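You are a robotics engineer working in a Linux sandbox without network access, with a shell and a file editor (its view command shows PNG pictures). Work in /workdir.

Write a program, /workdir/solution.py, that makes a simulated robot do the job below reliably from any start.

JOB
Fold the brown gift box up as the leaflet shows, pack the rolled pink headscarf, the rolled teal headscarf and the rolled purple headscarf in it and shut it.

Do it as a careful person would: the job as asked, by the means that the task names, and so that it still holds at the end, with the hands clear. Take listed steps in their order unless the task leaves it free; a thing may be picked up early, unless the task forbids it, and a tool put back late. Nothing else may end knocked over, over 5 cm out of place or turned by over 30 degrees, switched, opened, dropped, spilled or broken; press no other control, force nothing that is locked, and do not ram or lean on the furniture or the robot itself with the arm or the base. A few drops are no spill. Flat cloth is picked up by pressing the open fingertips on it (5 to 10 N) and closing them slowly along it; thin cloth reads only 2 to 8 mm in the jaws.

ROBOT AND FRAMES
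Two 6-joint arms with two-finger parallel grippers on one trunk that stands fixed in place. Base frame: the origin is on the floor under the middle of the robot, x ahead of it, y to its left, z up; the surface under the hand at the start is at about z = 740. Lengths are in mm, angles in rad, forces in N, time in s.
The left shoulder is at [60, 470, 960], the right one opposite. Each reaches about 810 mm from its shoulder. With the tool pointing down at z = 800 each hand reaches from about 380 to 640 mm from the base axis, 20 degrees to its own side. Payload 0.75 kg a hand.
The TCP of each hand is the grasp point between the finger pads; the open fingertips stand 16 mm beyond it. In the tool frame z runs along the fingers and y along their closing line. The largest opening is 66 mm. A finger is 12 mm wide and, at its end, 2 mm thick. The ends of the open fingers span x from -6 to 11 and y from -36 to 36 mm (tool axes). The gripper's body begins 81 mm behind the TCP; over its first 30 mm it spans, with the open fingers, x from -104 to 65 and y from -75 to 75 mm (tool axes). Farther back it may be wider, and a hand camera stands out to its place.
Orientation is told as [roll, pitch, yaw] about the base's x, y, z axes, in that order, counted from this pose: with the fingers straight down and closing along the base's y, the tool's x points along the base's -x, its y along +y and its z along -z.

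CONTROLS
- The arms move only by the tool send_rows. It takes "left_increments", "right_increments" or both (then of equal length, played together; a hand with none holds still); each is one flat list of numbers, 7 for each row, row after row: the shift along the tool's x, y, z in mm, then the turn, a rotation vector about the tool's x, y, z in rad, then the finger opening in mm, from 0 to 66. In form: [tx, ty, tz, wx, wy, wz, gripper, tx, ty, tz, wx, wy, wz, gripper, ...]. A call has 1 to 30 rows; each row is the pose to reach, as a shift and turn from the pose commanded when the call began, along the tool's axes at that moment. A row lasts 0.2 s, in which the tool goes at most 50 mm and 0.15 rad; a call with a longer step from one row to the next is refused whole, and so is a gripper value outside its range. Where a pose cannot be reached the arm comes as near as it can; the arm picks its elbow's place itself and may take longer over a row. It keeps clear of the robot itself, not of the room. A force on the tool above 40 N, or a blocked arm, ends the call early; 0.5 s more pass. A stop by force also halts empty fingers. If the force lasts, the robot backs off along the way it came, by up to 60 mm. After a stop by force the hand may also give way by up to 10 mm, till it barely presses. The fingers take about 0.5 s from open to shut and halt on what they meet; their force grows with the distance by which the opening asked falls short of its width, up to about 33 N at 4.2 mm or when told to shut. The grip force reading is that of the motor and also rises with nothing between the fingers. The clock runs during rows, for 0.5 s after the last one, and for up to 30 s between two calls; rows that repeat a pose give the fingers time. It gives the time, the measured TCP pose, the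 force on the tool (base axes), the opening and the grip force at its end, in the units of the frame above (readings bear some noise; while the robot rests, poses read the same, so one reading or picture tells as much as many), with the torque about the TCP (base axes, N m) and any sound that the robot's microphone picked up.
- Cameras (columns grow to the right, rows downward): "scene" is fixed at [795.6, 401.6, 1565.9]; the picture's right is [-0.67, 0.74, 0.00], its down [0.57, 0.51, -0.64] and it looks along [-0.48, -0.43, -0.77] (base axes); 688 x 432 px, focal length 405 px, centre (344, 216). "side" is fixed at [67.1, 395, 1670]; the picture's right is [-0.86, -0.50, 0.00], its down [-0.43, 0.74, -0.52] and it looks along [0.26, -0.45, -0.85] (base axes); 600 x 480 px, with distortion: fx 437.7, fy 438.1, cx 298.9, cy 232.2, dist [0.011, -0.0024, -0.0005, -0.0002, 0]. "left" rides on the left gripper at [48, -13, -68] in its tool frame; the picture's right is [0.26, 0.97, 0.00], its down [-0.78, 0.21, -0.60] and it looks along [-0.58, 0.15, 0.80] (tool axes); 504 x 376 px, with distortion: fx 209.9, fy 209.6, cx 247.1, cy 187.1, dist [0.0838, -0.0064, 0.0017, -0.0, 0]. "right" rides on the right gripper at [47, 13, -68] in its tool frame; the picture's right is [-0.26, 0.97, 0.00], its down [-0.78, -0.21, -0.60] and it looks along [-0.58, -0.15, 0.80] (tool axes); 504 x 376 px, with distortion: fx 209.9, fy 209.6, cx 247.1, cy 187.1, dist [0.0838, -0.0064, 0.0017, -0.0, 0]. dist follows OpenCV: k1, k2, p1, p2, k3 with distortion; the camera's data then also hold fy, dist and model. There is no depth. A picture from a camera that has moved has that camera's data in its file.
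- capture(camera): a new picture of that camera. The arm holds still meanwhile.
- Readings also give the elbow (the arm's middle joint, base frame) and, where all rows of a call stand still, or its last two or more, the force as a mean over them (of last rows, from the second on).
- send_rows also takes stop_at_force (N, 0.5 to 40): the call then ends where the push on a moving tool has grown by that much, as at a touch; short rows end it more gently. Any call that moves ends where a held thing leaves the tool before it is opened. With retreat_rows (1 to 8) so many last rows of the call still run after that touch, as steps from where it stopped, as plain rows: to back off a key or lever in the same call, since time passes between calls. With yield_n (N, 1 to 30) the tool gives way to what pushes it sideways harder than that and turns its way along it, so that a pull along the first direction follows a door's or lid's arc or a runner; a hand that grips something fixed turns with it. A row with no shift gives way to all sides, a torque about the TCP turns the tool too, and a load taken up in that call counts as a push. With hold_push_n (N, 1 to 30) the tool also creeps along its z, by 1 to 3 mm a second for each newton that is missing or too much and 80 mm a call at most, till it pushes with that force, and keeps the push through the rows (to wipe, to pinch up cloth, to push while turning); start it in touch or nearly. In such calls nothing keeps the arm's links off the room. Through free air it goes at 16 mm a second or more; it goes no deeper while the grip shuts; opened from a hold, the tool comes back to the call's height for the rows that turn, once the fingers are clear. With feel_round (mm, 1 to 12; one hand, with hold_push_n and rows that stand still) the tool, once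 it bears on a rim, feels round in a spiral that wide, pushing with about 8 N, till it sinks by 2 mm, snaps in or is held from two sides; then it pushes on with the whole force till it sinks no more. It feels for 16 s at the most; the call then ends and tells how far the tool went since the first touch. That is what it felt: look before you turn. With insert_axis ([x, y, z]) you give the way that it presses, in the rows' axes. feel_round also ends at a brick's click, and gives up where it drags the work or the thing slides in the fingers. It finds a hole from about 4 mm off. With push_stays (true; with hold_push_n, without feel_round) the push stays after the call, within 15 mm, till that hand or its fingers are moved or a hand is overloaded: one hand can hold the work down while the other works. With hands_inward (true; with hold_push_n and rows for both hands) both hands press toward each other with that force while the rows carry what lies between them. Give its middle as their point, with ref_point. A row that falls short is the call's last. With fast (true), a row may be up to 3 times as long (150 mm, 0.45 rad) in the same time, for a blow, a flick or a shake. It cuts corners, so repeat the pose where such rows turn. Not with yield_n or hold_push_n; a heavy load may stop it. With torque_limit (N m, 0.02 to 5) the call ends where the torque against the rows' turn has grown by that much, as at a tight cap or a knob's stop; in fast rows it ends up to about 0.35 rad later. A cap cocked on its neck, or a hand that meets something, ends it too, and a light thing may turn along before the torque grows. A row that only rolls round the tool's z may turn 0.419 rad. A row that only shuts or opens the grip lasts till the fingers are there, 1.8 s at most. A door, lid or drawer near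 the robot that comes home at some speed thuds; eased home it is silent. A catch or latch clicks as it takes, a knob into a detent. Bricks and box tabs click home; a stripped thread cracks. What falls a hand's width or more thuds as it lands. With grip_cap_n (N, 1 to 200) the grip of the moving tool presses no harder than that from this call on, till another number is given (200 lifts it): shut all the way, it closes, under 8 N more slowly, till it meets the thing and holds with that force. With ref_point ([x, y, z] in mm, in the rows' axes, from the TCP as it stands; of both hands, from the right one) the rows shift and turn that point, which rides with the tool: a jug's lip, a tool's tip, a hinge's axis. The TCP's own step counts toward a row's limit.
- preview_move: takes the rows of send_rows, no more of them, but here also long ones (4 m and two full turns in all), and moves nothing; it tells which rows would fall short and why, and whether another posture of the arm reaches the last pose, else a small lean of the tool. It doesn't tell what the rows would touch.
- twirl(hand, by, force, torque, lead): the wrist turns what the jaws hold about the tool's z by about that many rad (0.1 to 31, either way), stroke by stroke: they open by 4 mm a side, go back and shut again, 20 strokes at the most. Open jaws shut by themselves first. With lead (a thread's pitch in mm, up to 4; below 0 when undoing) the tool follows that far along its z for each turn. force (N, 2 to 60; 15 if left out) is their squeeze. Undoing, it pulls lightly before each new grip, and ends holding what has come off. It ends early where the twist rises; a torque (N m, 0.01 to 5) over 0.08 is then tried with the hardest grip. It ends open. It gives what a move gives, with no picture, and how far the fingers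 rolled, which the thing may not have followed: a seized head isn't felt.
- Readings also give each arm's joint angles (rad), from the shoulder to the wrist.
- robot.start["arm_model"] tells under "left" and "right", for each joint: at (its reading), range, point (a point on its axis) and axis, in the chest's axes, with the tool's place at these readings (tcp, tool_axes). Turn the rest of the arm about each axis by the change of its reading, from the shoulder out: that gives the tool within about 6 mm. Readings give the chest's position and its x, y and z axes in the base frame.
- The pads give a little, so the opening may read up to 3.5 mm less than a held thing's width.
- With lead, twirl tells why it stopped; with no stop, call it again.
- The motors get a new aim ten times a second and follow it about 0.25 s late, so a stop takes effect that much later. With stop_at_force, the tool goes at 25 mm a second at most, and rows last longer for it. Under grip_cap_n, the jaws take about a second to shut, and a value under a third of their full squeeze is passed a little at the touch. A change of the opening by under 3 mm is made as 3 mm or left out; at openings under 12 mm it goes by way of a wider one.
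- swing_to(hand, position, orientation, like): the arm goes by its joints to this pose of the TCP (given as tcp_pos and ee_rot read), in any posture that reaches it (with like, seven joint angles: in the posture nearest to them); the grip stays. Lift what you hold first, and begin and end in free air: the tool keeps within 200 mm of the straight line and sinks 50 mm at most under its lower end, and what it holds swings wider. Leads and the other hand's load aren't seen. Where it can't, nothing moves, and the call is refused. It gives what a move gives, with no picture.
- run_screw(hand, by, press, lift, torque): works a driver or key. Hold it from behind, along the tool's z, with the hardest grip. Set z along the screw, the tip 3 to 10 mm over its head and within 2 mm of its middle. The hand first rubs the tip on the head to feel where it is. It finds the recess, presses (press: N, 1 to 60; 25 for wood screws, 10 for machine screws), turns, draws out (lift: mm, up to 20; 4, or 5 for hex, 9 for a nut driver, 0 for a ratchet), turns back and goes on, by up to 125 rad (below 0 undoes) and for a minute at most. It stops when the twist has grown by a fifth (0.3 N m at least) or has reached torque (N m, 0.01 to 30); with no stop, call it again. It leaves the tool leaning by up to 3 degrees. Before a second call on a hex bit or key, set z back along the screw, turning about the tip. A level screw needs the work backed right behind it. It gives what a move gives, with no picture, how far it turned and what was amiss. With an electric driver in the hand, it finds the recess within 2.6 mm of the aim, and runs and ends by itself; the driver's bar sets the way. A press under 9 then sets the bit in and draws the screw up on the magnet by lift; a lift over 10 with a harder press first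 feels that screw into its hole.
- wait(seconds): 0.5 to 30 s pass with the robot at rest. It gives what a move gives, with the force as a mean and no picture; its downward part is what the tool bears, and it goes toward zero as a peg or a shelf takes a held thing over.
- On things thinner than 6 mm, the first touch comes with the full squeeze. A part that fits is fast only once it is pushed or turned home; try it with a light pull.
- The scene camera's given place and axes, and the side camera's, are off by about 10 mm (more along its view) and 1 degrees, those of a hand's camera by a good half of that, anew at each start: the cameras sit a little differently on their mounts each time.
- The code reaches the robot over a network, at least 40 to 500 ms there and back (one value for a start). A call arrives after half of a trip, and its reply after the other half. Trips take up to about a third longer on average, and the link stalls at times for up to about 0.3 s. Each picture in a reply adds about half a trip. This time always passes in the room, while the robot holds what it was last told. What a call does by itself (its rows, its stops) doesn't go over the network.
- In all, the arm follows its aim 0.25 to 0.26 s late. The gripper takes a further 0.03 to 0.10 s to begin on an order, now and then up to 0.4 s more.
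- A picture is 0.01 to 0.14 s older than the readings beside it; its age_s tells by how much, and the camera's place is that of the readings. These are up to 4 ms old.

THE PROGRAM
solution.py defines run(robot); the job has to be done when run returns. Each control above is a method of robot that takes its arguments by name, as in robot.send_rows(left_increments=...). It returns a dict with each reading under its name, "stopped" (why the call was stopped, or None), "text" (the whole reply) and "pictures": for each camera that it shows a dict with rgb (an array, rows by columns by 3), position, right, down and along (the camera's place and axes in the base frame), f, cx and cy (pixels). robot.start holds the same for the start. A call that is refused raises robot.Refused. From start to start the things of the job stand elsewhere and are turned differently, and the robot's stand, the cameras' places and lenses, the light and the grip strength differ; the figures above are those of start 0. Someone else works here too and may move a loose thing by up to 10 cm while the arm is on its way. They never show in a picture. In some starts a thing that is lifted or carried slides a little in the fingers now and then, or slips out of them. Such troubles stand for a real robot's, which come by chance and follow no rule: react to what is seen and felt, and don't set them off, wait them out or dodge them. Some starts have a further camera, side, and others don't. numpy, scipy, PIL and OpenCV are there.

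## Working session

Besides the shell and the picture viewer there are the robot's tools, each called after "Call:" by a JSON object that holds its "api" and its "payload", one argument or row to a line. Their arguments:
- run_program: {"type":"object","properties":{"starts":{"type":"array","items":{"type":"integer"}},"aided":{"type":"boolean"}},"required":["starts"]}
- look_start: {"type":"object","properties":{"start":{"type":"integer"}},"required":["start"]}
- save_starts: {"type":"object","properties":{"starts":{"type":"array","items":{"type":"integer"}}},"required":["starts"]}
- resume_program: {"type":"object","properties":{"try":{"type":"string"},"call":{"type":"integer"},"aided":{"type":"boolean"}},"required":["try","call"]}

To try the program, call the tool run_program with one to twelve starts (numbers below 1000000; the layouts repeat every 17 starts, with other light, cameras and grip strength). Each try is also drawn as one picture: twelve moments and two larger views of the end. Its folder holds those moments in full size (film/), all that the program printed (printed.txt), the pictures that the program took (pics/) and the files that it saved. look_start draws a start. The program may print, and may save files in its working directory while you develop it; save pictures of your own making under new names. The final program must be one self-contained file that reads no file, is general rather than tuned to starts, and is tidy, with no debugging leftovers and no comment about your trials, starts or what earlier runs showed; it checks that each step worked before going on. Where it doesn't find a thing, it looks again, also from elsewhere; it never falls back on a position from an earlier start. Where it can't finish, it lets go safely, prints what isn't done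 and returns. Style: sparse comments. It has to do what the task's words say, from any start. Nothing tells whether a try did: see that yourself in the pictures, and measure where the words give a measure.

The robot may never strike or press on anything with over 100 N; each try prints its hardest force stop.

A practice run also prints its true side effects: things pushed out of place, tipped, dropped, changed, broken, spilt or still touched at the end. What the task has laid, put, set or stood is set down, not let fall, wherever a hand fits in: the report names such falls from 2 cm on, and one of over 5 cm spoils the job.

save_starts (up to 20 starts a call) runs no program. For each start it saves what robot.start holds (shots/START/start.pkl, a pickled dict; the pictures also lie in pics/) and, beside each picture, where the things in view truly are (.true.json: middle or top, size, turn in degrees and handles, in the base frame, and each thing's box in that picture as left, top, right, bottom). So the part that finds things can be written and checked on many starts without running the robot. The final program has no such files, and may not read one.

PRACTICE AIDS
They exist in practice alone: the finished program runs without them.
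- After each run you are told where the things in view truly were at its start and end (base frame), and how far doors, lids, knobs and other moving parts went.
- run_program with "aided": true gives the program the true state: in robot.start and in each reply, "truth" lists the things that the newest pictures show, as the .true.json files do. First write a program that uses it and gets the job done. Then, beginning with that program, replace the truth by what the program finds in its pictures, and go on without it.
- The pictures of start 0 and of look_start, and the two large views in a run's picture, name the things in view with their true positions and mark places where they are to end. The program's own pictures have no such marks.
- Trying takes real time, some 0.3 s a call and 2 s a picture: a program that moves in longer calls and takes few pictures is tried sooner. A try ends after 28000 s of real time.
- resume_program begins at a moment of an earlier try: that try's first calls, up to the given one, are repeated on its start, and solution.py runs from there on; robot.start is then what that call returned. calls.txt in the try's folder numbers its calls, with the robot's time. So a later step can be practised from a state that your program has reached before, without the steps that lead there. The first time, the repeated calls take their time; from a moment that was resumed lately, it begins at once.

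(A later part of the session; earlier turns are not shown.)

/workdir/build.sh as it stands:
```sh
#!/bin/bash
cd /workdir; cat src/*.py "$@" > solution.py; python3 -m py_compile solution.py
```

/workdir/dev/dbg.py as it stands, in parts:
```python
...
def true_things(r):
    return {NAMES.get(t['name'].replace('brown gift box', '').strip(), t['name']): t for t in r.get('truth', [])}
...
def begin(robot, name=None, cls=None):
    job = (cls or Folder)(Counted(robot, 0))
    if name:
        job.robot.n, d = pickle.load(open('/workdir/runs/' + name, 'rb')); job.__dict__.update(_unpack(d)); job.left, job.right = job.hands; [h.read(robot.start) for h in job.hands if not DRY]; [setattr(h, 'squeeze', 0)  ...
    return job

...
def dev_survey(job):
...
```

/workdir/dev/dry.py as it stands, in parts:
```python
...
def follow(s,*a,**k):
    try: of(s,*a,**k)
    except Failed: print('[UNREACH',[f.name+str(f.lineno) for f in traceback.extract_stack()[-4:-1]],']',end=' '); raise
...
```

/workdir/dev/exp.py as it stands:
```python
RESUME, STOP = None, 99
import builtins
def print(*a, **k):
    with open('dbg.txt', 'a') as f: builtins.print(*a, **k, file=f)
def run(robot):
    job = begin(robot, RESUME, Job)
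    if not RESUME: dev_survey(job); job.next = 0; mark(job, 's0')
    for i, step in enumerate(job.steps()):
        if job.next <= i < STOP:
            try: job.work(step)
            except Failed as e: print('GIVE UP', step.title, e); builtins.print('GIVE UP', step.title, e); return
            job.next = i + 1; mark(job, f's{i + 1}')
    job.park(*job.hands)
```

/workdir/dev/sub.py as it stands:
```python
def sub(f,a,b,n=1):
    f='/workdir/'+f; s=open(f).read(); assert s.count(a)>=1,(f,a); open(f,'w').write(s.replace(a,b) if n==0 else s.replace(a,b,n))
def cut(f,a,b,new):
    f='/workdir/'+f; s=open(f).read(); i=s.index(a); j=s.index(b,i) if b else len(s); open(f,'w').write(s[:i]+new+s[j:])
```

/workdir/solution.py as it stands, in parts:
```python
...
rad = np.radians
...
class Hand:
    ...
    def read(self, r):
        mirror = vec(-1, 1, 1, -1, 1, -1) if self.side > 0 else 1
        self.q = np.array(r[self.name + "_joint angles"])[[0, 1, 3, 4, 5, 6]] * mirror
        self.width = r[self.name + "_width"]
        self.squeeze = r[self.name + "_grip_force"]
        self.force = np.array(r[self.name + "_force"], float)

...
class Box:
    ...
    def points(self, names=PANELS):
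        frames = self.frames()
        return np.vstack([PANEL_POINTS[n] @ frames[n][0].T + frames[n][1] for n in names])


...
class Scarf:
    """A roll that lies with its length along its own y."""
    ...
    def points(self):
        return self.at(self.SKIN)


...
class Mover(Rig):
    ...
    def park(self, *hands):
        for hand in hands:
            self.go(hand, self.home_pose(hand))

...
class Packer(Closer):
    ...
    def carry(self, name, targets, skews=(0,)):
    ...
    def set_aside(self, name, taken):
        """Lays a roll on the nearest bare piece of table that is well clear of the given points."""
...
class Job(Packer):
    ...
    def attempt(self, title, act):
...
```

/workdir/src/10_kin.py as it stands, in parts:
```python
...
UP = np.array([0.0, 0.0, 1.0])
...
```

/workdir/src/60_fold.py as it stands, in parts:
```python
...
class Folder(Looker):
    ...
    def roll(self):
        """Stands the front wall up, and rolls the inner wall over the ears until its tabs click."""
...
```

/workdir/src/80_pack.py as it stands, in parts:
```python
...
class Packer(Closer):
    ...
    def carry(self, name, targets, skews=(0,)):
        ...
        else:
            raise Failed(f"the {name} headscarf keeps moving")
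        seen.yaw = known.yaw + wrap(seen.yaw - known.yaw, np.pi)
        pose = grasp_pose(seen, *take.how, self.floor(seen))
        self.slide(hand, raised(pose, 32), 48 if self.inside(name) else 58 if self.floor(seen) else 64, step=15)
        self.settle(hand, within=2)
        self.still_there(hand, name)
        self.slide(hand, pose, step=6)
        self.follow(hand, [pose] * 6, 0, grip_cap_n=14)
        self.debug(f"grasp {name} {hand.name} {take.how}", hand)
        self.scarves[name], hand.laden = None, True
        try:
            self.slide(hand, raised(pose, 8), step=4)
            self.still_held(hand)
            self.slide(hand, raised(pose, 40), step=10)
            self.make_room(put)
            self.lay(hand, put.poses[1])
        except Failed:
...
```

```bash
cd /workdir; cat go.sh; cat dev/exp_survey.py; cat dev/dbg.py | head -80
```

```text
#!/bin/bash
# go.sh [RESUME|None] [STOP]
cd /workdir; r=None; [ "$1" != None ] && r="'$1'"
sed -i "1s|.*|RESUME, STOP = $r, ${2:-99}|" dev/exp.py; ./build.sh dev/dbg.py dev/exp.py
import builtins
def print(*a, **k):
    with open('dbg.txt', 'a') as f: builtins.print(*a, **k, file=f)
def run(robot):
    job = begin(robot, None, Job)
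    job.insist = lambda t, a: a()
    try: dev_survey(job)
    except Failed as e: print('FAILED', e)
    builtins.print(open('dbg.txt').read())


import pickle
np.set_printoptions(precision=1, suppress=True, linewidth=170)
NAMES = {'left side': 'side-', 'right side': 'side+', 'left front ear': 'front ear-', 'right front ear': 'front ear+', 'left back ear': 'back ear-',
         'right back ear': 'back ear+', 'front wall': 'front', 'wall top': 'top', 'inner wall': 'inner', 'back wall': 'back', 'lid': 'lid', 'lid flap': 'flap',
         'left lid wing': 'wing-', 'right lid wing': 'wing+', '': 'base'}
def true_things(r):
    return {NAMES.get(t['name'].replace('brown gift box', '').strip(), t['name']): t for t in r.get('truth', [])}
def truth(rig, cams=('scene',), tag='', only=None):
    T = {}
    for c in cams:
        T |= true_things(rig.robot.capture(camera=c))
    b = T.get('base', {})
    print('  T', tag, b.get('centre'), b.get('yaw'), b.get('tilt'), {k: t['now'] for k, t in T.items() if abs(t.get('now', 0)) > .4 and (not only or k in only)})
    return T
def _trouble(self, reply):
    print('  TROUBLE', self.robot.n, [l[:150] for l in reply['text'].split('\n') if not l.startswith(('left_', 'right_', 'time', 'chest', 'truth')) and 'joints allow' not in l])
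Rig.trouble = _trouble
def jmove(rig, h, q, g=None, **kw):
    n = int(np.ceil(max(abs(q - h.goal).max() / .1, 2)))
    return rig.play({h: [(h.goal + (q - h.goal) * (k + 1) / n, h.grip if g is None else g) for k in range(n)]}, **kw)
def lpath(h, p, R, g=None, v=30):
    p0, R0 = h.pose(h.goal); r = turn_of(R0.T @ R)
    n = int(np.ceil(max(np.linalg.norm(p - p0) / v, np.linalg.norm(r) / (v / 300), 1)))
    P = [(h.solve(p0 + (p - p0) * (k + 1) / n, R0 @ turn(r * (k + 1) / n)), h.grip if g is None else g) for k in range(n)]
    assert all(q is not None for q, _ in P), 'unreachable'
    return P
def truth_box(job, T):
    ang = job.box.angles | getattr(job, 'true', {}) | {k: t['now'] for k, t in T.items() if 'now' in t}
    def err(x):
        b = Box(*x, ang); e = []
        if 'base' in T: e += [b.x - T['base']['centre'][0], b.y - T['base']['centre'][1], np.degrees(b.yaw) - T['base']['yaw']]
        for k in T:
            if k in ('side+', 'side-', 'front', 'back'): e += list(b.at(*PANELS[k][1], 0)[:2] - T[k]['pivot'][:2])
        return e + [(x[0] - job.box.x) * 1e-3, (x[1] - job.box.y) * 1e-3, x[2] - job.box.yaw]
    return Box(*(least_squares(err, [job.box.x, job.box.y, job.box.yaw]).x + job.gauge), ang)
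def dev_located(job, name, views, got, share):
    n = job.robot.n; prior = job.box; s = ''
    if job.T:
        box = truth_box(job, job.T); job.true = box.angles
        s = f' err {vec(got.x - box.x, got.y - box.y, 57.3 * (got.yaw - box.yaw))} ' + str({k: (round(got.angles[k]), round(a)) for k, a in box.angles.items() if abs(a - got.angles[k]) > 5} or '')
        job.__dict__.setdefault('last', {}).update(box.angles)
    else: box = got
    pickle.dump((name, dump_views(views), vars(prior), vars(box), job.T, {k: s and vars(s) for k, s in job.scarves.items()}), open(f'loc{n:04}.pkl', 'wb'))
    off = {k: round(a) for k, a in got.angles.items() if abs(a - job.seen.get(k, 0)) > 4 or k == name != 'base' or name == 'lid' and k in ('back', 'flap')}
    print(f' L{n} {name} {len(views)}v {share:.2f}', vec(got.x - prior.x, got.y - prior.y, 57.3 * (got.yaw - prior.yaw)), off, s)
def dev_confirmed(job, view, box, gain):
    if gain > .02: print(f'  confirm {job.robot.n} {gain:.2f}', vec(box.x - job.box.x, box.y - job.box.y, 57.3 * (box.yaw - job.box.yaw)))
    pickle.dump((dump_views([view]), vars(job.box)), open(f'con{job.robot.n:04}.pkl', 'wb'))
_box_views = Looker.box_views
def _fresh_views(job, name): job.T = {}; return _box_views(job, name)
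Looker.box_views, Looker.located, Looker.confirmed = _fresh_views, dev_located, dev_confirmed
_picture = Looker.picture
def _truth_picture(job, camera):
    hand = camera if isinstance(camera, Hand) else None
    name = hand.name if hand else camera
    r = job.robot.capture(camera=name); job.__dict__.setdefault('T', {}).update(true_things(r))
    view = View(r["pictures"][name], hand, job.greys.get(name)); view.p, view.R = job.stands.get(name, (view.p, view.R))
    return view
Looker.picture = _truth_picture
def _debug(job, tag, hand=None, crease=None, cams=None):
    s = tag
    if hand:
        p, R = hand.pose()
        if crease:
            tips = [touch_pose(p * 0, R, f, hand.width)[0] for f in (1, -1)]
            s += ' tips ' + str(np.array(sorted([((p - t - crease.middle) @ crease.out, (p - t)[2] - TABLE) for t in tips])).ravel())
        s += f' w{hand.width:.1f}/{hand.grip:.0f} g{hand.squeeze:.0f} F{hand.force}'
        o = job.other(hand)
        if o.holding is not None: s += f' d{o.drift()[:2]} H{o.force}'
    T = {}
    for c in cams or ((hand.name,) if hand else ('scene',)): T |= true_things(job.robot.capture(camera=c))
    b = T.get('base', {}); last = job.__dict__.setdefault('last', {})
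    now = {k: t['now'] for k, t in T.items() if 'now' in t and abs(t['now'] - last.get(k, 0)) > .9}; last.update(now)
    print(f'  {job.robot.n}', s, b.get('centre', [''])[:2], b.get('yaw'), b.get('tilt') or '', now)
Mover.debug = _debug
_rate = Mover.rate
```

```bash
cd /workdir; sed -n 80,140p dev/dbg.py; cat dev/exp.py; cat > dev/exp_far.py <<'E'
import builtins
def print(*a, **k):
    with open('dbg.txt', 'a') as f: builtins.print(*a, **k, file=f)
def where(job, tag):
    T = {}
    for c in job.fixed + ['left', 'right']: T |= true_things(job.robot.capture(camera=c))
    print(tag, {n: (s and (round(s.x), round(s.y), round(np.degrees(s.yaw))), (t := T.get(f'rolled {n} headscarf')) and (t['centre'], t['yaw'])) for n, s in job.scarves.items()})
def run(robot):
    job = begin(robot, None, Job)
    job.insist = lambda t, a: a()
    dev_survey(job)
    where(job, 'survey')
    job.scarves['teal'] = Scarf(640, -120, rad(5))
    job.attempt('teal', lambda: job.set_aside('teal', job.scarves['teal'].points()))
    where(job, 'teal')
    job.attempt('purple', lambda: job.carry('purple', [(0, Scarf(390, -440, 0)), (0, Scarf(390, -440, 1.57))], (24,)))
    where(job, 'purple')
    job.attempt('pink', lambda: job.carry('pink', [(0, Scarf(480, 480, 0)), (0, Scarf(480, 480, 1.57))], (-24,)))
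    where(job, 'pink')
    job.park(*job.hands)
    builtins.print(open('dbg.txt').read())
E
./build.sh dev/dbg.py dev/exp_far.py
```

```text
class Counted:
    def __init__(s, robot, n): s.__dict__.update(r=robot, n=n, start=robot.start, Refused=robot.Refused)
    def __getattr__(s, name):
        def call(**k): s.n += 1; return getattr(s.r, name)(**k)
        return call
def _pack(o):
    if isinstance(o, dict): return {k: _pack(v) for k, v in o.items()}
    if isinstance(o, (list, tuple)): return type(o)(_pack(v) for v in o)
    if type(o).__name__ in globals() and hasattr(o, '__dict__'): return {'__class__': type(o).__name__, 'd': _pack(o.__dict__)}
    return o
def _unpack(o):
    if isinstance(o, dict) and '__class__' in o:
        x = object.__new__(globals()[o['__class__']]); x.__dict__.update(_unpack(o['d'])); return x
    if isinstance(o, dict): return {k: _unpack(v) for k, v in o.items()}
    if isinstance(o, (list, tuple)): return type(o)(_unpack(v) for v in o)
    return o
def mark(job, name):
    job.robot.wait(seconds=.5)
    d = {k: v for k, v in job.__dict__.items() if k not in ('robot', 'left', 'right', 'views', 'T')}
    if not DRY: pickle.dump((job.robot.n, _pack(d)), open(name + '.pkl', 'wb'))
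    print('MARK', name, job.robot.n)
DRY = False
def begin(robot, name=None, cls=None):
    job = (cls or Folder)(Counted(robot, 0))
    if name:
        job.robot.n, d = pickle.load(open('/workdir/runs/' + name, 'rb')); job.__dict__.update(_unpack(d)); job.left, job.right = job.hands; [h.read(robot.start) for h in job.hands if not DRY]; [setattr(h, 'squeeze', 0) for h in job.hands]
    return job

_note = Rig.note
def _lognote(self, reply):
    _note(self, reply)
    if not DRY:
        with open('log.txt', 'a') as f:
            f.write(f"{getattr(self.robot, 'n', 0)} t{reply['time']:.0f} " + ' | '.join(f"{h.name[0]} tip{h.tip()} m{self.miss(h):.1f} o{np.linalg.norm(h.nominal(h.aimed)[0] - h.nominal(h.q)[0]):.0f} F{h.force} w{h.width:.1f} g{h.squeeze:.0f} q5={h.q[4]:.2f}" for h in self.hands) + f" {reply['stopped'] or ''}\n")
    return reply
Rig.note = _lognote

def dump_views(views): return [dict(rgb=v.rgb, focal=v.focal, centre=v.centre, dist=v.dist, p=v.p, R=v.R, grey=v.grey, hidden=np.packbits(v.hidden), hand=v.hand and v.hand.name, q=getattr(v, 'q', None), width=getattr(v, 'width', None)) for v in views]
def dev_survey(job):
    job.insist('survey', job.survey); T = true_things(job.robot.start); b = T['base']
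    job.gauge = vec(job.box.x - b['centre'][0], job.box.y - b['centre'][1], job.box.yaw - rad(b['yaw']))
    o = f'gauge {job.gauge * (1, 1, 57.3)}'
    for n, c in job.scarves.items():
        t = T.get(f'rolled {n} headscarf')
        o += f' {n[:2]} ' + (str(np.r_[c.middle[:2] - job.gauge[:2] - t['centre'][:2], wrap(np.degrees(c.yaw) - t['yaw'], 180)]) if c and t else str(c))
    l = job.leaflet
    print(o, l and f'leaf {l.foot[:2]} {np.degrees(np.arctan2(l.R[1, 0], l.R[0, 0])):.0f}')
    pickle.dump((dump_views(job.views), T, vars(job.box)), open('survey.pkl', 'wb'))
_calibrate = calibrate
def calibrate(hands, views, box):
    if not DRY and not os.path.exists('cal.pkl'): pickle.dump((dump_views(views), [_pack(h) for h in hands], vars(box)), open('cal.pkl', 'wb'))
    return _calibrate(hands, views, box)
import os
RESUME, STOP = None, 99
import builtins
def print(*a, **k):
    with open('dbg.txt', 'a') as f: builtins.print(*a, **k, file=f)
def run(robot):
    job = begin(robot, RESUME, Job)
    if not RESUME: dev_survey(job); job.next = 0; mark(job, 's0')
    for i, step in enumerate(job.steps()):
        if job.next <= i < STOP:
            try: job.work(step)
            except Failed as e: print('GIVE UP', step.title, e); builtins.print('GIVE UP', step.title, e); return
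            job.next = i + 1; mark(job, f's{i + 1}')
    job.park(*job.hands)
```

Call:
{"api": "run_program", "payload": {
  "starts": [78],
  "aided": true
}}

```text
start 78: the program ran to its end; ended at 271 s after 167 calls; force stops 0; side effects: none; picture: runs/073_start78/film.png
truly, at the start (base frame, mm): brown gift box middle [331.0, 49.0, 741.0], turned 14.0 degrees; rolled pink headscarf middle [363.0, 502.0, 752.0], turned 67.0 degrees; brown gift box inside top [330.0, 51.0, 743.0], turned 14.0 degrees; rolled teal headscarf middle [625.0, -135.0, 752.0], turned 173.0 degrees; rolled purple headscarf middle [479.0, -248.0, 752.0], turned 9.0 degrees; brown gift box left front ear middle [238.0, -75.0, 741.0], turned to -0.0 degrees (shut 90.0, open 0.0); brown gift box front wall middle [354.0, -44.0, 741.0], turned to -0.0 degrees (shut 90.0, open 0.0); brown gift box wall top middle [361.0, -70.0, 741.0], turned to -0.0 degrees (shut 90.0, open 0.0); brown gift box inner wall middle [368.0, -96.0, 741.0], turned to -0.0 degrees (shut 90.0, open 0.0); brown gift box left side middle [214.0, 19.0, 741.0], turned to 0.0 degrees (shut 90.0, open 0.0); brown gift box right lid wing middle [390.0, 260.0, 741.0], turned to 0.0 degrees (shut 90.0, open 0.0); brown gift box left back ear middle [190.0, 111.0, 741.0], turned to 0.0 degrees (shut 90.0, open 0.0); brown gift box right front ear middle [472.0, -15.0, 741.0], turned to -0.0 degrees (shut 90.0, open 0.0); brown gift box back wall middle [307.0, 142.0, 741.0], turned to -0.0 degrees (shut 90.0, open 0.0); brown gift box right back ear middle [424.0, 171.0, 741.0], turned to 0.0 degrees (shut 90.0, open 0.0); brown gift box right side middle [448.0, 79.0, 741.0], turned to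 0.0 degrees (shut 90.0, open 0.0)
truly, at the end (base frame, mm): brown gift box middle [331.0, 49.0, 741.0], turned 14.0 degrees; rolled pink headscarf middle [479.0, 482.0, 752.0], turned 13.0 degrees; brown gift box inside top [330.0, 51.0, 743.0], turned 14.0 degrees; rolled teal headscarf middle [658.0, -135.0, 752.0], turned -177.0 degrees; rolled purple headscarf middle [390.0, -438.0, 752.0], turned -12.0 degrees; brown gift box lid flap middle [263.0, 313.0, 741.0], turned to 0.0 degrees (shut 90.0, open 0.0); brown gift box lid middle [284.0, 229.0, 741.0], turned to -0.0 degrees (shut 90.0, open 0.0); brown gift box right lid wing middle [390.0, 260.0, 741.0], turned to 0.0 degrees (shut 90.0, open 0.0); brown gift box left lid wing middle [177.0, 205.0, 741.0], turned to 0.0 degrees (shut 90.0, open 0.0); brown gift box back wall middle [307.0, 142.0, 741.0], turned to -0.0 degrees (shut 90.0, open 0.0); brown gift box right back ear middle [424.0, 171.0, 741.0], turned to 0.0 degrees (shut 90.0, open 0.0); brown gift box left back ear middle [190.0, 111.0, 741.0], turned to 0.0 degrees (shut 90.0, open 0.0); brown gift box inner wall middle [368.0, -96.0, 741.0], turned to -0.0 degrees (shut 90.0, open 0.0); brown gift box left front ear middle [238.0, -75.0, 741.0], turned to -0.0 degrees (shut 90.0, open 0.0); brown gift box wall top middle [361.0, -70.0, 741.0], turned to -0.0 degrees (shut 90.0, open 0.0); brown gift box right side middle [448.0, 79.0, 741.0], turned to 0.0 degrees (shut 90.0, open 0.0)
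truly, parts that move: brown gift box left front ear turns from 90 (shut) to 0 (open) degrees: -0 at the start, -0 to -0 on the way, -0 at the end; brown gift box front wall turns from 90 (shut) to 0 (open) degrees: -0 at the start, -0 to -0 on the way, -0 at the end; brown gift box wall top turns from 90 (shut) to 0 (open) degrees: -0 at the start, -0 to -0 on the way, -0 at the end; brown gift box inner wall turns from 90 (shut) to 0 (open) degrees: -0 at the start, -0 to -0 on the way, -0 at the end; brown gift box left side turns from 90 (shut) to 0 (open) degrees: 0 at the start, 0 to 0 on the way, 0 at the end; brown gift box right lid wing turns from 90 (shut) to 0 (open) degrees: 0 at the start, 0 to 0 on the way, 0 at the end; brown gift box left back ear turns from 90 (shut) to 0 (open) degrees: 0 at the start, 0 to 0 on the way, 0 at the end; brown gift box right front ear turns from 90 (shut) to 0 (open) degrees: -0 at the start, -0 to -0 on the way, -0 at the end
  75 calib [0.5 0.5 0.7 0.6 1.2 0.5 0.6 0.5 0.3 0.6 0.7 0.9 0.6 0.9 0.4 1. ] [331.0, 49.0] 14.0  {}
gauge [0.5 0.1 0.4] pi [-2.5 -1.8 -4.1] te [-0.9 -0.2  0.8] pu [-1.1 -2.2  2.7] leaf [598.7 233.7] -5
survey {'pink': ((361, 500, 63), ([363.0, 502.0, 752.0], 67.0)), 'teal': ((625, -135, -6), ([625.0, -135.0, 752.0], 173.0)), 'purple': ((478, -250, 12), ([479.0, -248.0, 752.0], 9.0))}
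  93 there 30 0.98 [331.0, 49.0] 14.0  {}
  96 grasp teal right [-24, -14, 1, 0] w37.3/0 g10 F[-0.9  0.4  0.4] [331.0, 49.0] 14.0  {}
  TROUBLE 97 ['stopped in row 3 (right hand): the held thing left the tool; the commanded pose is now the measured one']
teal: the headscarf is not in the fingers
teal {'pink': ((361, 500, 63), ([363.0, 502.0, 752.0], 67.0)), 'teal': (None, ([658.0, -135.0, 752.0], -177.0)), 'purple': ((478, -250, 12), ([479.0, -248.0, 752.0], 9.0))}
  114 there 30 0.58 [331.0, 49.0] 14.0  {}
  117 grasp purple right [0, 0, 1, 24] w45.1/0 g12 F[-0.9  0.3  0.4] [331.0, 49.0] 14.0  {}
  121 carried w45.1/0 g12 F[ 3.8  0.  -1.3] [331.0, 49.0] 14.0  {}
  127 put w45.1/0 g11 F[0.4 0.  0.8] [331.0, 49.0] 14.0  {}
purple {'pink': ((361, 500, 63), ([363.0, 502.0, 752.0], 67.0)), 'teal': (None, ([658.0, -135.0, 752.0], -177.0)), 'purple': ((388, -439, -11), ([390.0, -438.0, 752.0], -12.0))}
  145 there 30 0.93 [331.0, 49.0] 14.0  {}
  148 grasp pink left [0, 0, 1, -24] w45.3/0 g12 F[ 2.8 -0.8  0. ] [331.0, 49.0] 14.0  {}
  152 carried w45.3/0 g12 F[-1.9 -0.1 -0.3] [331.0, 49.0] 14.0  {}
  156 put w45.3/0 g12 F[-0.3  1.1  2.7] [331.0, 49.0] 14.0  {}
pink {'pink': ((479, 479, 12), ([479.0, 482.0, 752.0], 13.0)), 'teal': (None, ([658.0, -135.0, 752.0], -177.0)), 'purple': ((388, -439, -11), ([390.0, -438.0, 752.0], -12.0))}
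```

```bash
cd /workdir; grep -h "grasp" runs/0[56]*/dbg.txt | grep -v "\[0, 0,\|\[12, 0,\|\[-12, 0," | cut -c1-110; ls runs/073_start78/pics | grep png | sort -n | tail -32 | tr '\n' ' '; sed -n '/^8[4-9] /p;/^9[0-9] /p' runs/073_start78/log.txt | sed 's/.*| //' ; cat dev/mont.py
```

```text
  316 grasp pink left [0, 14, 1] w42.4/0 g12 F[-1.  -0.5 -0.4] [380.0, -25.0] 9.0  {}
  561 grasp pink left [0, 14, 1] w42.5/0 g12 F[ 0.2 -0.4 -0.7] [382.0, -23.0] 7.0  {}
  1040 grasp purple right [0, 14, 1] w42.2/0 g13 F[-2.6 -1.5  2.3] [388.0, -67.0] -1.0  {}
  976 grasp teal right [-24, -14, 1] w41.0/0 g9 F[-2.6 -1.3  1.9] [393.0, -64.0] -1.0  {}
  1022 grasp teal right [-24, -14, 1] w42.4/0 g13 F[-4.5 -2.2  1.7] [393.0, -64.0] -1.0  {}
  1175 grasp pink right [0, 7, 1] w42.0/0 g13 F[-2.7 -2.2  2.5] [385.0, -72.0] -1.0  {}
  1010 grasp pink right [0, 7, -1] w42.0/0 g14 F[0.9 1.9 0.4] [392.0, -67.0] -2.0  {}
  1055 grasp pink right [-12, 7, -1] w42.0/0 g15 F[ 1.5  1.5 -0.7] [392.0, -67.0] -2.0  {}
  1101 grasp pink right [0, 14, 1] w42.3/0 g12 F[-0.5  0.6  0.2] [392.0, -66.0] -2.0  {}
100_right.png 105_right.png 112_right.png 114_right.png 115_scene.png 118_right.png 128_scene.png 129_side.png 130_left.png 131_right.png 134_right.png 136_right.png 137_scene.png 140_right.png 144_right.png 151_right.png 157_right.png 158_scene.png 159_side.png 160_left.png 161_right.png 164_left.png 169_left.png 170_scene.png 173_left.png 177_left.png 182_left.png 187_left.png 188_scene.png 189_side.png 190_left.png 191_right.png r tip[ 579.9 -110.5  950.3] m4.8 o15 F[5.9 4.1 0.8] w66.0 g0 q5=1.23 
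r tip[ 588.6 -119.1  903.5] m75.5 o3 F[-3.9 -1.7 -0.1] w66.0 g0 q5=1.13 
r tip[ 605.8 -125.   871.6] m113.1 o4 F[ 0.6 -0.1  0.2] w66.0 g0 q5=1.03 
r tip[ 612.5 -128.6  863. ] m109.5 o5 F[-0.9 -1.2  0.7] w66.0 g0 q5=1.00 
r tip[ 614.2 -131.   862.3] m3.8 o19 F[ 1.1  0.1 -1.7] w66.0 g0 q5=1.00 
r tip[ 623.8 -134.9  786.2] m80.5 o6 F[-3.9 -1.5  0.8] w66.0 g0 q5=0.87 
r tip[ 620.8 -136.6  748.4] m37.1 o2 F[-4.5 -1.7  1.6] w66.0 g0 q5=0.81 
r tip[ 627.7 -133.8  758.9] m7.3 o14 F[-0.9  0.4  0.4] w37.3 g10 q5=0.81 
r tip[ 624.1 -132.8  766.3] m13.8 o7 F[ 1.4  0.2 -0.2] w0.0 g18 q5=0.82 stopped in row 3 (right hand): the held thing left the tool; the commanded pose is now the measured one
r tip[ 622.9 -133.1  765.9] m13.3 o7 F[-1.6 -0.9  0.6] w0.0 g18 q5=0.83 
r tip[ 622.5 -133.   764.7] m1.3 o1 F[-1.8 -0.6  5.1] w0.0 g18 q5=0.82 
import sys,glob
from PIL import Image,ImageDraw
# mont.py cols scale files...
c=int(sys.argv[1]);s=float(sys.argv[2]);fs=sys.argv[3:]
ims=[Image.open(f).convert('RGB') for f in fs]
w=int(max(i.size[0] for i in ims)*s);h=int(max(i.size[1] for i in ims)*s)
M=Image.new('RGB',(w*c,h*((len(ims)+c-1)//c)))
for j,(im,f) in enumerate(zip(ims,fs)):
    im=im.resize((int(im.size[0]*s),int(im.size[1]*s)),Image.LANCZOS)
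    ImageDraw.Draw(im).text((3,3),f.split('/')[-1][:-4],fill=(255,255,0))
    M.paste(im,((j%c)*w,(j//c)*h))
M.save('/tmp/m.png')
```

```bash
cd /workdir/runs/073_start78/pics; python3 /workdir/dev/mont.py 3 0.9 100_right.png 105_right.png 112_right.png 114_right.png 118_right.png 131_right.png; sed -n '965,1030p' /dev/null; grep -A6 "976 grasp" /workdir/runs/060_start44/dbg.txt | cut -c1-200
```

```text
  976 grasp teal right [-24, -14, 1] w41.0/0 g9 F[-2.6 -1.3  1.9] [393.0, -64.0] -1.0  {}
  TROUBLE 977 ['stopped in row 3 (right hand): the held thing left the tool; the commanded pose is now the measured one']
packing the teal headscarf: the headscarf is not in the fingers
 L996 base 3v 0.58 [-0.4 -0.1 -0. ] {}  err [ 0.9  0.6 -0.6] 
  1019 there 30 0.97 [393.0, -64.0] -1.0  {}
  1022 grasp teal right [-24, -14, 1] w42.4/0 g13 F[-4.5 -2.2  1.7] [393.0, -64.0] -1.0  {}
  1026 carried w42.4/0 g13 F[ 0.5 -0.2 -0.3] [393.0, -64.0] -1.0  {}
```

View /tmp/m.png

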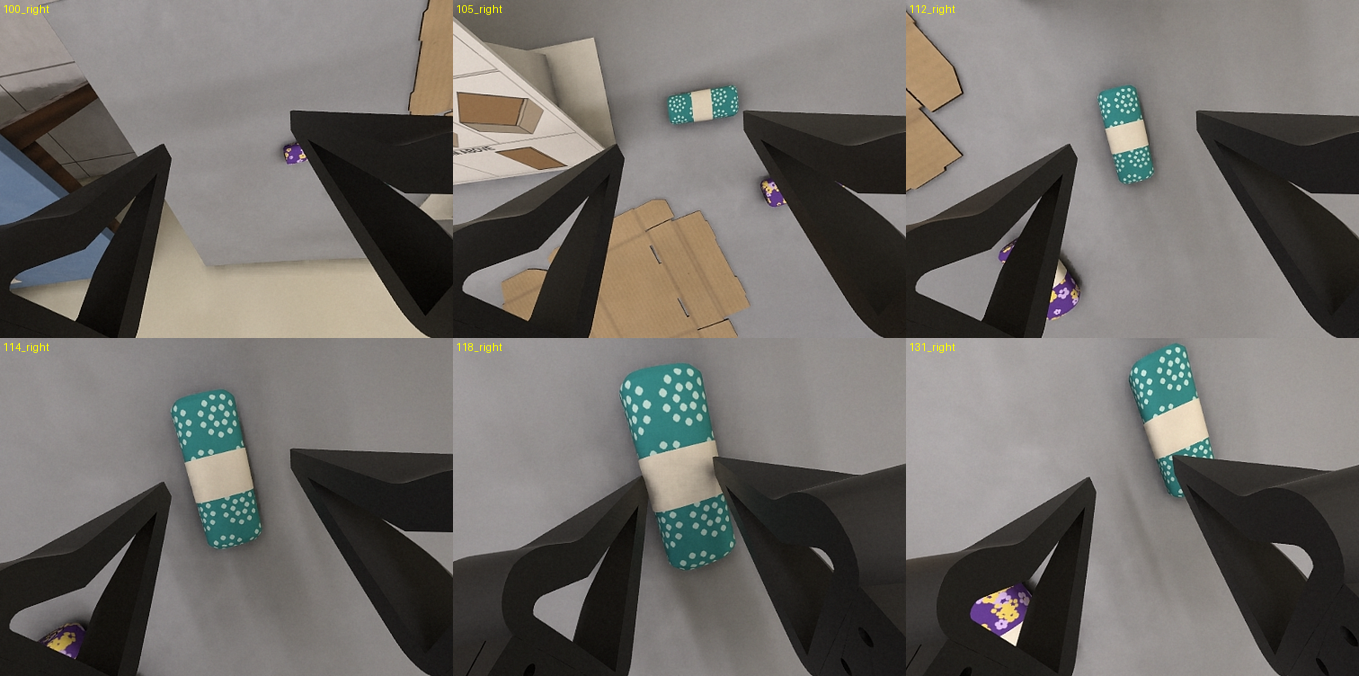

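```bash
cd /workdir; cat src/20_rig.py; sed -n '/^9[1-9] /p;/^11[4-9] /p;/^14[5-9] /p' runs/073_start78/log.txt | cut -c1-260; sed -n '/^97[2-7] /p;/^101[89] /p;/^102[0-3] /p' runs/060_start44/log.txt | sed 's/ l tip.*| / /'
```

```text
class Rig:
    """Plays joint paths on the robot, leading each joint by its friction."""

    def __init__(self, robot):
        self.robot = robot
        self.left, self.right = self.hands = [Hand(n, robot.start) for n in ("left", "right")]
        self.clicks = 0

    def other(self, hand):
        return self.right if hand is self.left else self.left

    def note(self, reply):
        for hand in self.hands:
            hand.read(reply)
        self.clicks += sum(line.count("click") for line in reply["text"].split("\n") if line.startswith("heard"))
        return reply

    @staticmethod
    def lead(hand, path, push):
        aims, here, way = [], hand.q, hand.way
        forces = np.broadcast_to(0 if push is None else push, (len(path), 3))
        for i, (q, _) in enumerate(path):
            step = q - here
            moving = (np.abs(step) > 0.0015) & (hand.holding is None)
            way = np.where(moving, np.sign(step), way if i or hand.holding is not None else 0)
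            here = np.where(moving, q, here)
            a = q - hand.sag + BAND * way + hand.load
            if push is not None:
                a = a + hand.give(q, forces[i])
            aims.append(a)
        hand.way = way
        return aims

    def play(self, paths, push=None, **options):
        """paths: {hand: [(joints, opening), ...]}; push: {hand: force that its tips put on the world}."""
        push = push or {}
        count = max(map(len, paths.values()))
        paths = {h: list(p) + [p[-1]] * (count - len(p)) for h, p in paths.items()}
        before = {h: h.q.copy() for h in paths}
        aims = {h: self.lead(h, p, push.get(h)) for h, p in paths.items()}
        self.stream({h: list(zip(aims[h], [grip for _, grip in paths[h]])) for h in paths}, options)
        for h, path in paths.items():
            h.goal = path[-1][0]
            if h not in push and not h.load.any():
                moved = (np.abs(h.q - before[h]) > 0.004) & (h.way != 0)
                h.learn(np.where(moved, 0.4, 0) * np.clip(h.q - h.goal, -0.015, 0.015))
            if h.holding is not None:
                h.holding = h.holding + 0.5 * max(np.linalg.norm(h.force) - 27, 0) * UP

    def stream(self, aims, options, first=44):
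        """Sends aims as rows of legal length, and goes on where a call ended because a grip lost touch."""
        rows = {h: [(h.aimed, h.grip)] for h in aims}
        for i, targets in enumerate(zip(*aims.values())):
            parts = 0
            while not parts or max(h.stride(line, 44 if i else first) for h, line in lines.items()) > 1:
                parts += 1
                lines = {h: np.linspace(rows[h][-1][0], q, parts + 1) for h, (q, _) in zip(aims, targets)}
            for h, (_, grip) in zip(aims, targets):
                rows[h] += [(q, grip) for q in lines[h][1:]]
        for i in range(1, len(rows[h]), 30):
            args = {}
            for h in rows:
                p0, R0 = h.nominal(h.aimed)
                flat = []
                for a, grip in rows[h][i:i + 30]:
                    p, R = h.nominal(a)
                    flat += [*(R0.T @ (p - p0)), *turn_of(R0.T @ R), np.clip(grip, 0, 66)]
                args[h.name + "_increments"] = [float(x) for x in flat]
                h.aimed, h.grip = a, grip
            try:
                reply = self.note(self.robot.send_rows(**args, **options))
            except self.robot.Refused as refusal:
                self.realign()
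                raise Failed(refusal) from None
            if not reply["stopped"] and "out of reach" not in reply["text"]:
                continue
            self.trouble(reply)
            lost = re.search(r"stopped in row (\d+).*left the tool", reply["text"])
            if lost and not any(h.laden and h.width < 25 for h in self.hands):
                rest = {h: path[i + int(lost[1]) - 1:] for h, path in rows.items()}
                count = len(rest[h])
                for h in self.hands:
                    rest.setdefault(h, [(h.aimed, h.grip)] * count)
                    h.aimed = h.q.copy()
                return self.stream(rest, options, first=9)
            self.realign()
            raise Failed(reply["stopped"] or "a pose was out of reach")

    def realign(self):
        """After a call that was cut short, tells each arm to stay where it is."""
        for hand in self.hands:
            hand.aimed, hand.goal, hand.load = hand.q.copy(), hand.q.copy(), np.zeros(6)
            p, R = hand.nominal(hand.q)
            angles = Rotation.from_matrix(R * (-1, 1, -1)).as_euler("xyz")
            try:
                self.note(self.robot.swing_to(hand=hand.name, position=p.tolist(), orientation=angles.tolist()))
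            except self.robot.Refused:
                pass

    def trouble(self, reply):
        pass

    def settle(self, *hands, within=1.2, tries=4):
        for _ in range(tries):
            off = [h for h in hands if self.miss(h) > within]
            if not off:
                return
            for h in off:
                stuck = np.abs(h.q - h.goal) > 0.002
                h.learn(np.where(stuck, 0.5, 0) * np.clip(h.q - h.goal, -0.01, 0.01))
            self.play({h: [(h.goal, h.grip)] for h in off})

    @staticmethod
    def miss(hand):
        (p, R), (g, G) = hand.pose(), hand.pose(hand.goal)
        return max(np.linalg.norm(p + R @ (0, y, TIP_Z) - g - G @ (0, y, TIP_Z)) for y in (-30, 30))
91 t178 l tip[288.1 371.4 973. ] m2.9 o2 F[1.2 0.5 0.4] w66.0 g0 q5=1.32 | r tip[ 623.8 -134.9  786.2] m80.5 o6 F[-3.9 -1.5  0.8] w66.0 g0 q5=0.87 
94 t181 l tip[288.1 371.4 973. ] m2.9 o2 F[0.4 0.6 0. ] w66.0 g0 q5=1.32 | r tip[ 620.8 -136.6  748.4] m37.1 o2 F[-4.5 -1.7  1.6] w66.0 g0 q5=0.81 
95 t183 l tip[288.1 371.4 973. ] m2.9 o2 F[-0.1  0.2 -0.1] w66.0 g0 q5=1.32 | r tip[ 627.7 -133.8  758.9] m7.3 o14 F[-0.9  0.4  0.4] w37.3 g10 q5=0.81 
97 t186 l tip[288.1 371.4 973. ] m2.9 o2 F[-0.1 -0.8 -0.3] w66.0 g0 q5=1.32 | r tip[ 624.1 -132.8  766.3] m13.8 o7 F[ 1.4  0.2 -0.2] w0.0 g18 q5=0.82 stopped in row 3 (right hand): the held thing left the tool; the commanded pose is now the measured one
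98 t187 l tip[287.2 371.8 971.5] m1.9 o2 F[1.  0.1 0.9] w66.0 g0 q5=1.32 | r tip[ 622.9 -133.1  765.9] m13.3 o7 F[-1.6 -0.9  0.6] w0.0 g18 q5=0.83 
99 t188 l tip[287.2 371.8 971.5] m1.9 o2 F[ 0.  -0.7 -0.1] w66.0 g0 q5=1.32 | r tip[ 622.5 -133.   764.7] m1.3 o1 F[-1.8 -0.6  5.1] w0.0 g18 q5=0.82 
115 t204 l tip[285.9 372.4 969.4] m2.7 o3 F[-0.2 -1.4 -0.6] w66.0 g0 q5=1.32 | r tip[ 477.2 -245.8  742.8] m33.0 o5 F[-0.2  0.   1.2] w65.5 g0 q5=0.92 
116 t206 l tip[285.9 372.4 969.4] m2.7 o3 F[-0.4 -0.3  0.4] w66.0 g0 q5=1.32 | r tip[ 479.7 -249.8  743.5] m1.4 o15 F[-0.9  0.3  0.4] w45.1 g12 q5=0.93 
118 t207 l tip[285.7 372.5 968.6] m3.5 o3 F[0.6 0.  1.5] w66.0 g0 q5=1.32 | r tip[ 476.  -248.   748.7] m6.3 o19 F[ 2.3  0.4 -1.9] w45.1 g11 q5=0.94 
119 t209 l tip[285.7 372.5 968.6] m3.5 o3 F[-0.7  0.9  0.4] w66.0 g0 q5=1.32 | r tip[ 480.  -250.6  783.1] m31.7 o22 F[-0.2  1.2 -2.6] w45.1 g12 q5=1.01 
146 t240 l tip[365.4 499.1 742.6] m33.0 o2 F[ 0.8 -0.2  1.1] w66.0 g0 q5=0.48 | r tip[ 391.2 -422.3  850.7] m3.0 o8 F[ 1.1 -0.4 -1. ] w66.0 g0 q5=0.94 
147 t242 l tip[365.4 500.6 744.4] m1.6 o9 F[ 2.8 -0.8  0. ] w45.3 g12 q5=0.49 | r tip[ 391.2 -422.3  850.7] m3.0 o8 F[1.3 1.2 0.3] w66.0 g0 q5=0.94 
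149 t243 l tip[365.2 499.4 752. ] m8.5 o11 F[ 0.3 -0.3 -2.5] w45.3 g12 q5=0.51 | r tip[ 391.2 -422.3  850.7] m3.0 o8 F[ 1.5  0.2 -0.2] w66.0 g0 q5=0.94 
974 t1781 r tip[ 628.7 -137.7  756.9] m28.7 o15 F[-5.  -2.1  0.6] w66.0 g0 q5=0.80 
975 t1783 r tip[ 624.5 -133.7  754.9] m4.1 o11 F[-2.6 -1.3  1.9] w41.0 g9 q5=0.80 
977 t1785 r tip[ 626.9 -137.3  764.5] m11.6 o26 F[-2.8 -1.2  4.6] w22.3 g11 q5=0.82 stopped in row 3 (right hand): the held thing left the tool; the commanded pose is now the measured one
1020 t1863 r tip[ 646.9 -137.6  754.3] m31.0 o15 F[-4.9 -1.6  1. ] w66.0 g0 q5=0.91 
1021 t1865 r tip[ 650.3 -145.7  752.9] m6.8 o15 F[-4.5 -2.2  1.7] w42.4 g13 q5=0.93 
1023 t1866 r tip[ 643.2 -138.7  752.3] m5.1 o34 F[ 2.3  1.6 -1.4] w42.4 g12 q5=0.93 
```

```bash
cd /workdir; python3 - <<'E'
import sys; sys.path.insert(0,'dev')
from sub import *
f='src/80_pack.py'
sub(f,'''        self.follow(hand, [pose] * 6, 0, grip_cap_n=14)
''','''        # Tilted jaws keep their lower finger on the table, or the upper one would ride up over the roll.
        self.follow(hand, [pose] * 6, 0, push=-UP * abs(take.how[1]) / 3.5, grip_cap_n=14)
''')
E
cat > dev/exp_far.py <<'E'
import builtins
def print(*a, **k):
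    with open('dbg.txt', 'a') as f: builtins.print(*a, **k, file=f)
def where(job, tag):
    T = {}
    for c in job.fixed + ['right']: T |= true_things(job.robot.capture(camera=c))
    print(tag, [(s and (round(s.x), round(s.y), round(np.degrees(s.yaw))), (t := T.get(f'rolled {n} headscarf')) and (t['centre'], t['yaw'])) for n, s in job.scarves.items() if n == 'teal'])
def run(robot):
    job = begin(robot, None, Job)
    job.insist = lambda t, a: a()
    dev_survey(job)
    for x, y, yaw in ((625, -135, 83), (640, -140, 95), (620, -130, 80)):
        job.attempt('near', lambda: job.carry('teal', [(0, Scarf(560, -330, rad(90)))]))
        where(job, 'near')
        job.attempt('far', lambda: job.carry('teal', [(0, Scarf(x, y, rad(yaw - 90)))]))
        where(job, 'far')
    job.scarves['teal'] = Scarf(655, -120, rad(5))
    job.attempt('aside', lambda: job.set_aside('teal', job.scarves['teal'].points()))
    where(job, 'aside')
    job.park(*job.hands)
    builtins.print(open('dbg.txt').read())
E
./build.sh dev/dbg.py dev/exp_far.py
```

```text
(no output)
```

Call:
{"api": "run_program", "payload": {
  "starts": [78],
  "aided": true
}}

```text
start 78: the program ran to its end; ended at 485 s after 299 calls; force stops 0; side effects: none; picture: runs/074_start78/film.png
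truly, at the start (base frame, mm): brown gift box middle [331.0, 49.0, 741.0], turned 14.0 degrees; rolled pink headscarf middle [363.0, 502.0, 752.0], turned 67.0 degrees; brown gift box inside top [330.0, 51.0, 743.0], turned 14.0 degrees; rolled teal headscarf middle [625.0, -135.0, 752.0], turned 173.0 degrees; rolled purple headscarf middle [479.0, -248.0, 752.0], turned 9.0 degrees; brown gift box left front ear middle [238.0, -75.0, 741.0], turned to -0.0 degrees (shut 90.0, open 0.0); brown gift box front wall middle [354.0, -44.0, 741.0], turned to -0.0 degrees (shut 90.0, open 0.0); brown gift box wall top middle [361.0, -70.0, 741.0], turned to -0.0 degrees (shut 90.0, open 0.0); brown gift box inner wall middle [368.0, -96.0, 741.0], turned to -0.0 degrees (shut 90.0, open 0.0); brown gift box left side middle [214.0, 19.0, 741.0], turned to 0.0 degrees (shut 90.0, open 0.0); brown gift box right lid wing middle [390.0, 260.0, 741.0], turned to 0.0 degrees (shut 90.0, open 0.0); brown gift box left back ear middle [190.0, 111.0, 741.0], turned to 0.0 degrees (shut 90.0, open 0.0); brown gift box right front ear middle [472.0, -15.0, 741.0], turned to -0.0 degrees (shut 90.0, open 0.0); brown gift box back wall middle [307.0, 142.0, 741.0], turned to -0.0 degrees (shut 90.0, open 0.0); brown gift box right back ear middle [424.0, 171.0, 741.0], turned to 0.0 degrees (shut 90.0, open 0.0); brown gift box right side middle [448.0, 79.0, 741.0], turned to 0.0 degrees (shut 90.0, open 0.0)
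truly, at the end (base frame, mm): brown gift box middle [331.0, 49.0, 741.0], turned 14.0 degrees; rolled pink headscarf middle [363.0, 502.0, 752.0], turned 67.0 degrees; brown gift box inside top [330.0, 51.0, 743.0], turned 14.0 degrees; rolled teal headscarf middle [392.0, -314.0, 752.0], turned -177.0 degrees; rolled purple headscarf middle [479.0, -248.0, 752.0], turned 9.0 degrees; brown gift box lid flap middle [263.0, 313.0, 741.0], turned to 0.0 degrees (shut 90.0, open 0.0); brown gift box lid middle [284.0, 229.0, 741.0], turned to -0.0 degrees (shut 90.0, open 0.0); brown gift box right lid wing middle [390.0, 260.0, 741.0], turned to 0.0 degrees (shut 90.0, open 0.0); brown gift box left lid wing middle [177.0, 205.0, 741.0], turned to 0.0 degrees (shut 90.0, open 0.0); brown gift box back wall middle [307.0, 142.0, 741.0], turned to -0.0 degrees (shut 90.0, open 0.0); brown gift box right back ear middle [424.0, 171.0, 741.0], turned to 0.0 degrees (shut 90.0, open 0.0); brown gift box left back ear middle [190.0, 111.0, 741.0], turned to 0.0 degrees (shut 90.0, open 0.0); brown gift box inner wall middle [368.0, -96.0, 741.0], turned to -0.0 degrees (shut 90.0, open 0.0); brown gift box left front ear middle [238.0, -75.0, 741.0], turned to -0.0 degrees (shut 90.0, open 0.0); brown gift box wall top middle [361.0, -70.0, 741.0], turned to -0.0 degrees (shut 90.0, open 0.0); brown gift box right side middle [448.0, 79.0, 741.0], turned to 0.0 degrees (shut 90.0, open 0.0)
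truly, parts that move: brown gift box left front ear turns from 90 (shut) to 0 (open) degrees: -0 at the start, -0 to -0 on the way, -0 at the end; brown gift box front wall turns from 90 (shut) to 0 (open) degrees: -0 at the start, -0 to -0 on the way, -0 at the end; brown gift box wall top turns from 90 (shut) to 0 (open) degrees: -0 at the start, -0 to -0 on the way, -0 at the end; brown gift box inner wall turns from 90 (shut) to 0 (open) degrees: -0 at the start, -0 to -0 on the way, -0 at the end; brown gift box left side turns from 90 (shut) to 0 (open) degrees: 0 at the start, 0 to 0 on the way, 0 at the end; brown gift box right lid wing turns from 90 (shut) to 0 (open) degrees: 0 at the start, 0 to 0 on the way, 0 at the end; brown gift box left back ear turns from 90 (shut) to 0 (open) degrees: 0 at the start, 0 to 0 on the way, 0 at the end; brown gift box right front ear turns from 90 (shut) to 0 (open) degrees: -0 at the start, -0 to -0 on the way, -0 at the end
  75 calib [0.6 0.4 0.5 0.7 1.3 0.4 1.1 0.5 0.6 0.5 0.3 0.6 0.6 0.9 0.8 1.2] [331.0, 49.0] 14.0  {}
gauge [ 1.4 -0.9  0.5] pi [-1.5  9.5  4.2] te [0.2 0.9 1.6] pu [-5.  -3.3  2.8] leaf [598.7 233.7] -5
near: the teal headscarf has moved
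near [(None, ([668.0, -191.0, 752.0], 173.0))]
  137 there 30 0.97 [331.0, 49.0] 14.0  {}
  140 grasp teal right [-24, -14, 1, 0] w42.3/0 g12 F[-1.7  0.4  6.9] [331.0, 49.0] 14.0  {}
  144 carried w42.3/0 g12 F[ 6.4  2.6 -1.2] [331.0, 49.0] 14.0  {}
  153 put w42.3/0 g12 F[-0.5 -0.9  0.3] [331.0, 49.0] 14.0  {}
far [((626, -134, -5), ([625.0, -132.0, 752.0], 175.0))]
  171 there 30 0.98 [331.0, 49.0] 14.0  {}
  174 grasp teal right [-24, -14, 1, 0] w42.3/0 g13 F[-1.   0.   2.4] [331.0, 49.0] 14.0  {}
  180 carried w42.3/0 g13 F[ 2.6  1.6 -1.4] [331.0, 49.0] 14.0  {}
  187 put w42.3/0 g12 F[0.2 0.4 1.1] [331.0, 49.0] 14.0  {}
near [((565, -330, 90), ([566.0, -328.0, 752.0], 90.0))]
far: no grasp for the teal headscarf
far [((565, -330, 90), ([566.0, -328.0, 752.0], 90.0))]
  211 there 30 0.91 [331.0, 49.0] 14.0  {}
  214 grasp teal right [0, 0, 1, 0] w41.4/0 g12 F[2.1 0.9 0.2] [331.0, 49.0] 14.0  {}
  218 carried w41.4/0 g12 F[ 3.9  1.9 -2.1] [331.0, 49.0] 14.0  {}
  225 put w41.4/0 g12 F[0.2 0.  1. ] [331.0, 49.0] 14.0  {}
near [((557, -331, 90), ([557.0, -330.0, 752.0], 90.0))]
  240 there 30 0.98 [331.0, 49.0] 14.0  {}
  243 grasp teal right [24, 7, -1, 0] w42.1/0 g12 F[-1.2  0.3  0.9] [331.0, 49.0] 14.0  {}
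  249 carried w42.1/0 g12 F[-5.4 -2.7  0. ] [331.0, 49.0] 14.0  {}
  253 put w42.1/0 g13 F[-2.7 -0.8  0.6] [331.0, 49.0] 14.0  {}
far [((620, -128, -11), ([619.0, -126.0, 752.0], 169.0))]
  278 there 30 0.98 [331.0, 49.0] 14.0  {}
  281 grasp teal right [-24, -7, 1, 0] w42.1/0 g12 F[1.7 0.3 0.3] [331.0, 49.0] 14.0  {}
  285 carried w42.1/0 g12 F[ 2.5  1.6 -1.5] [331.0, 49.0] 14.0  {}
  289 put w42.1/0 g13 F[-1.5 -0.3  0.6] [331.0, 49.0] 14.0  {}
aside [((391, -315, 2), ([392.0, -314.0, 752.0], -177.0))]
```

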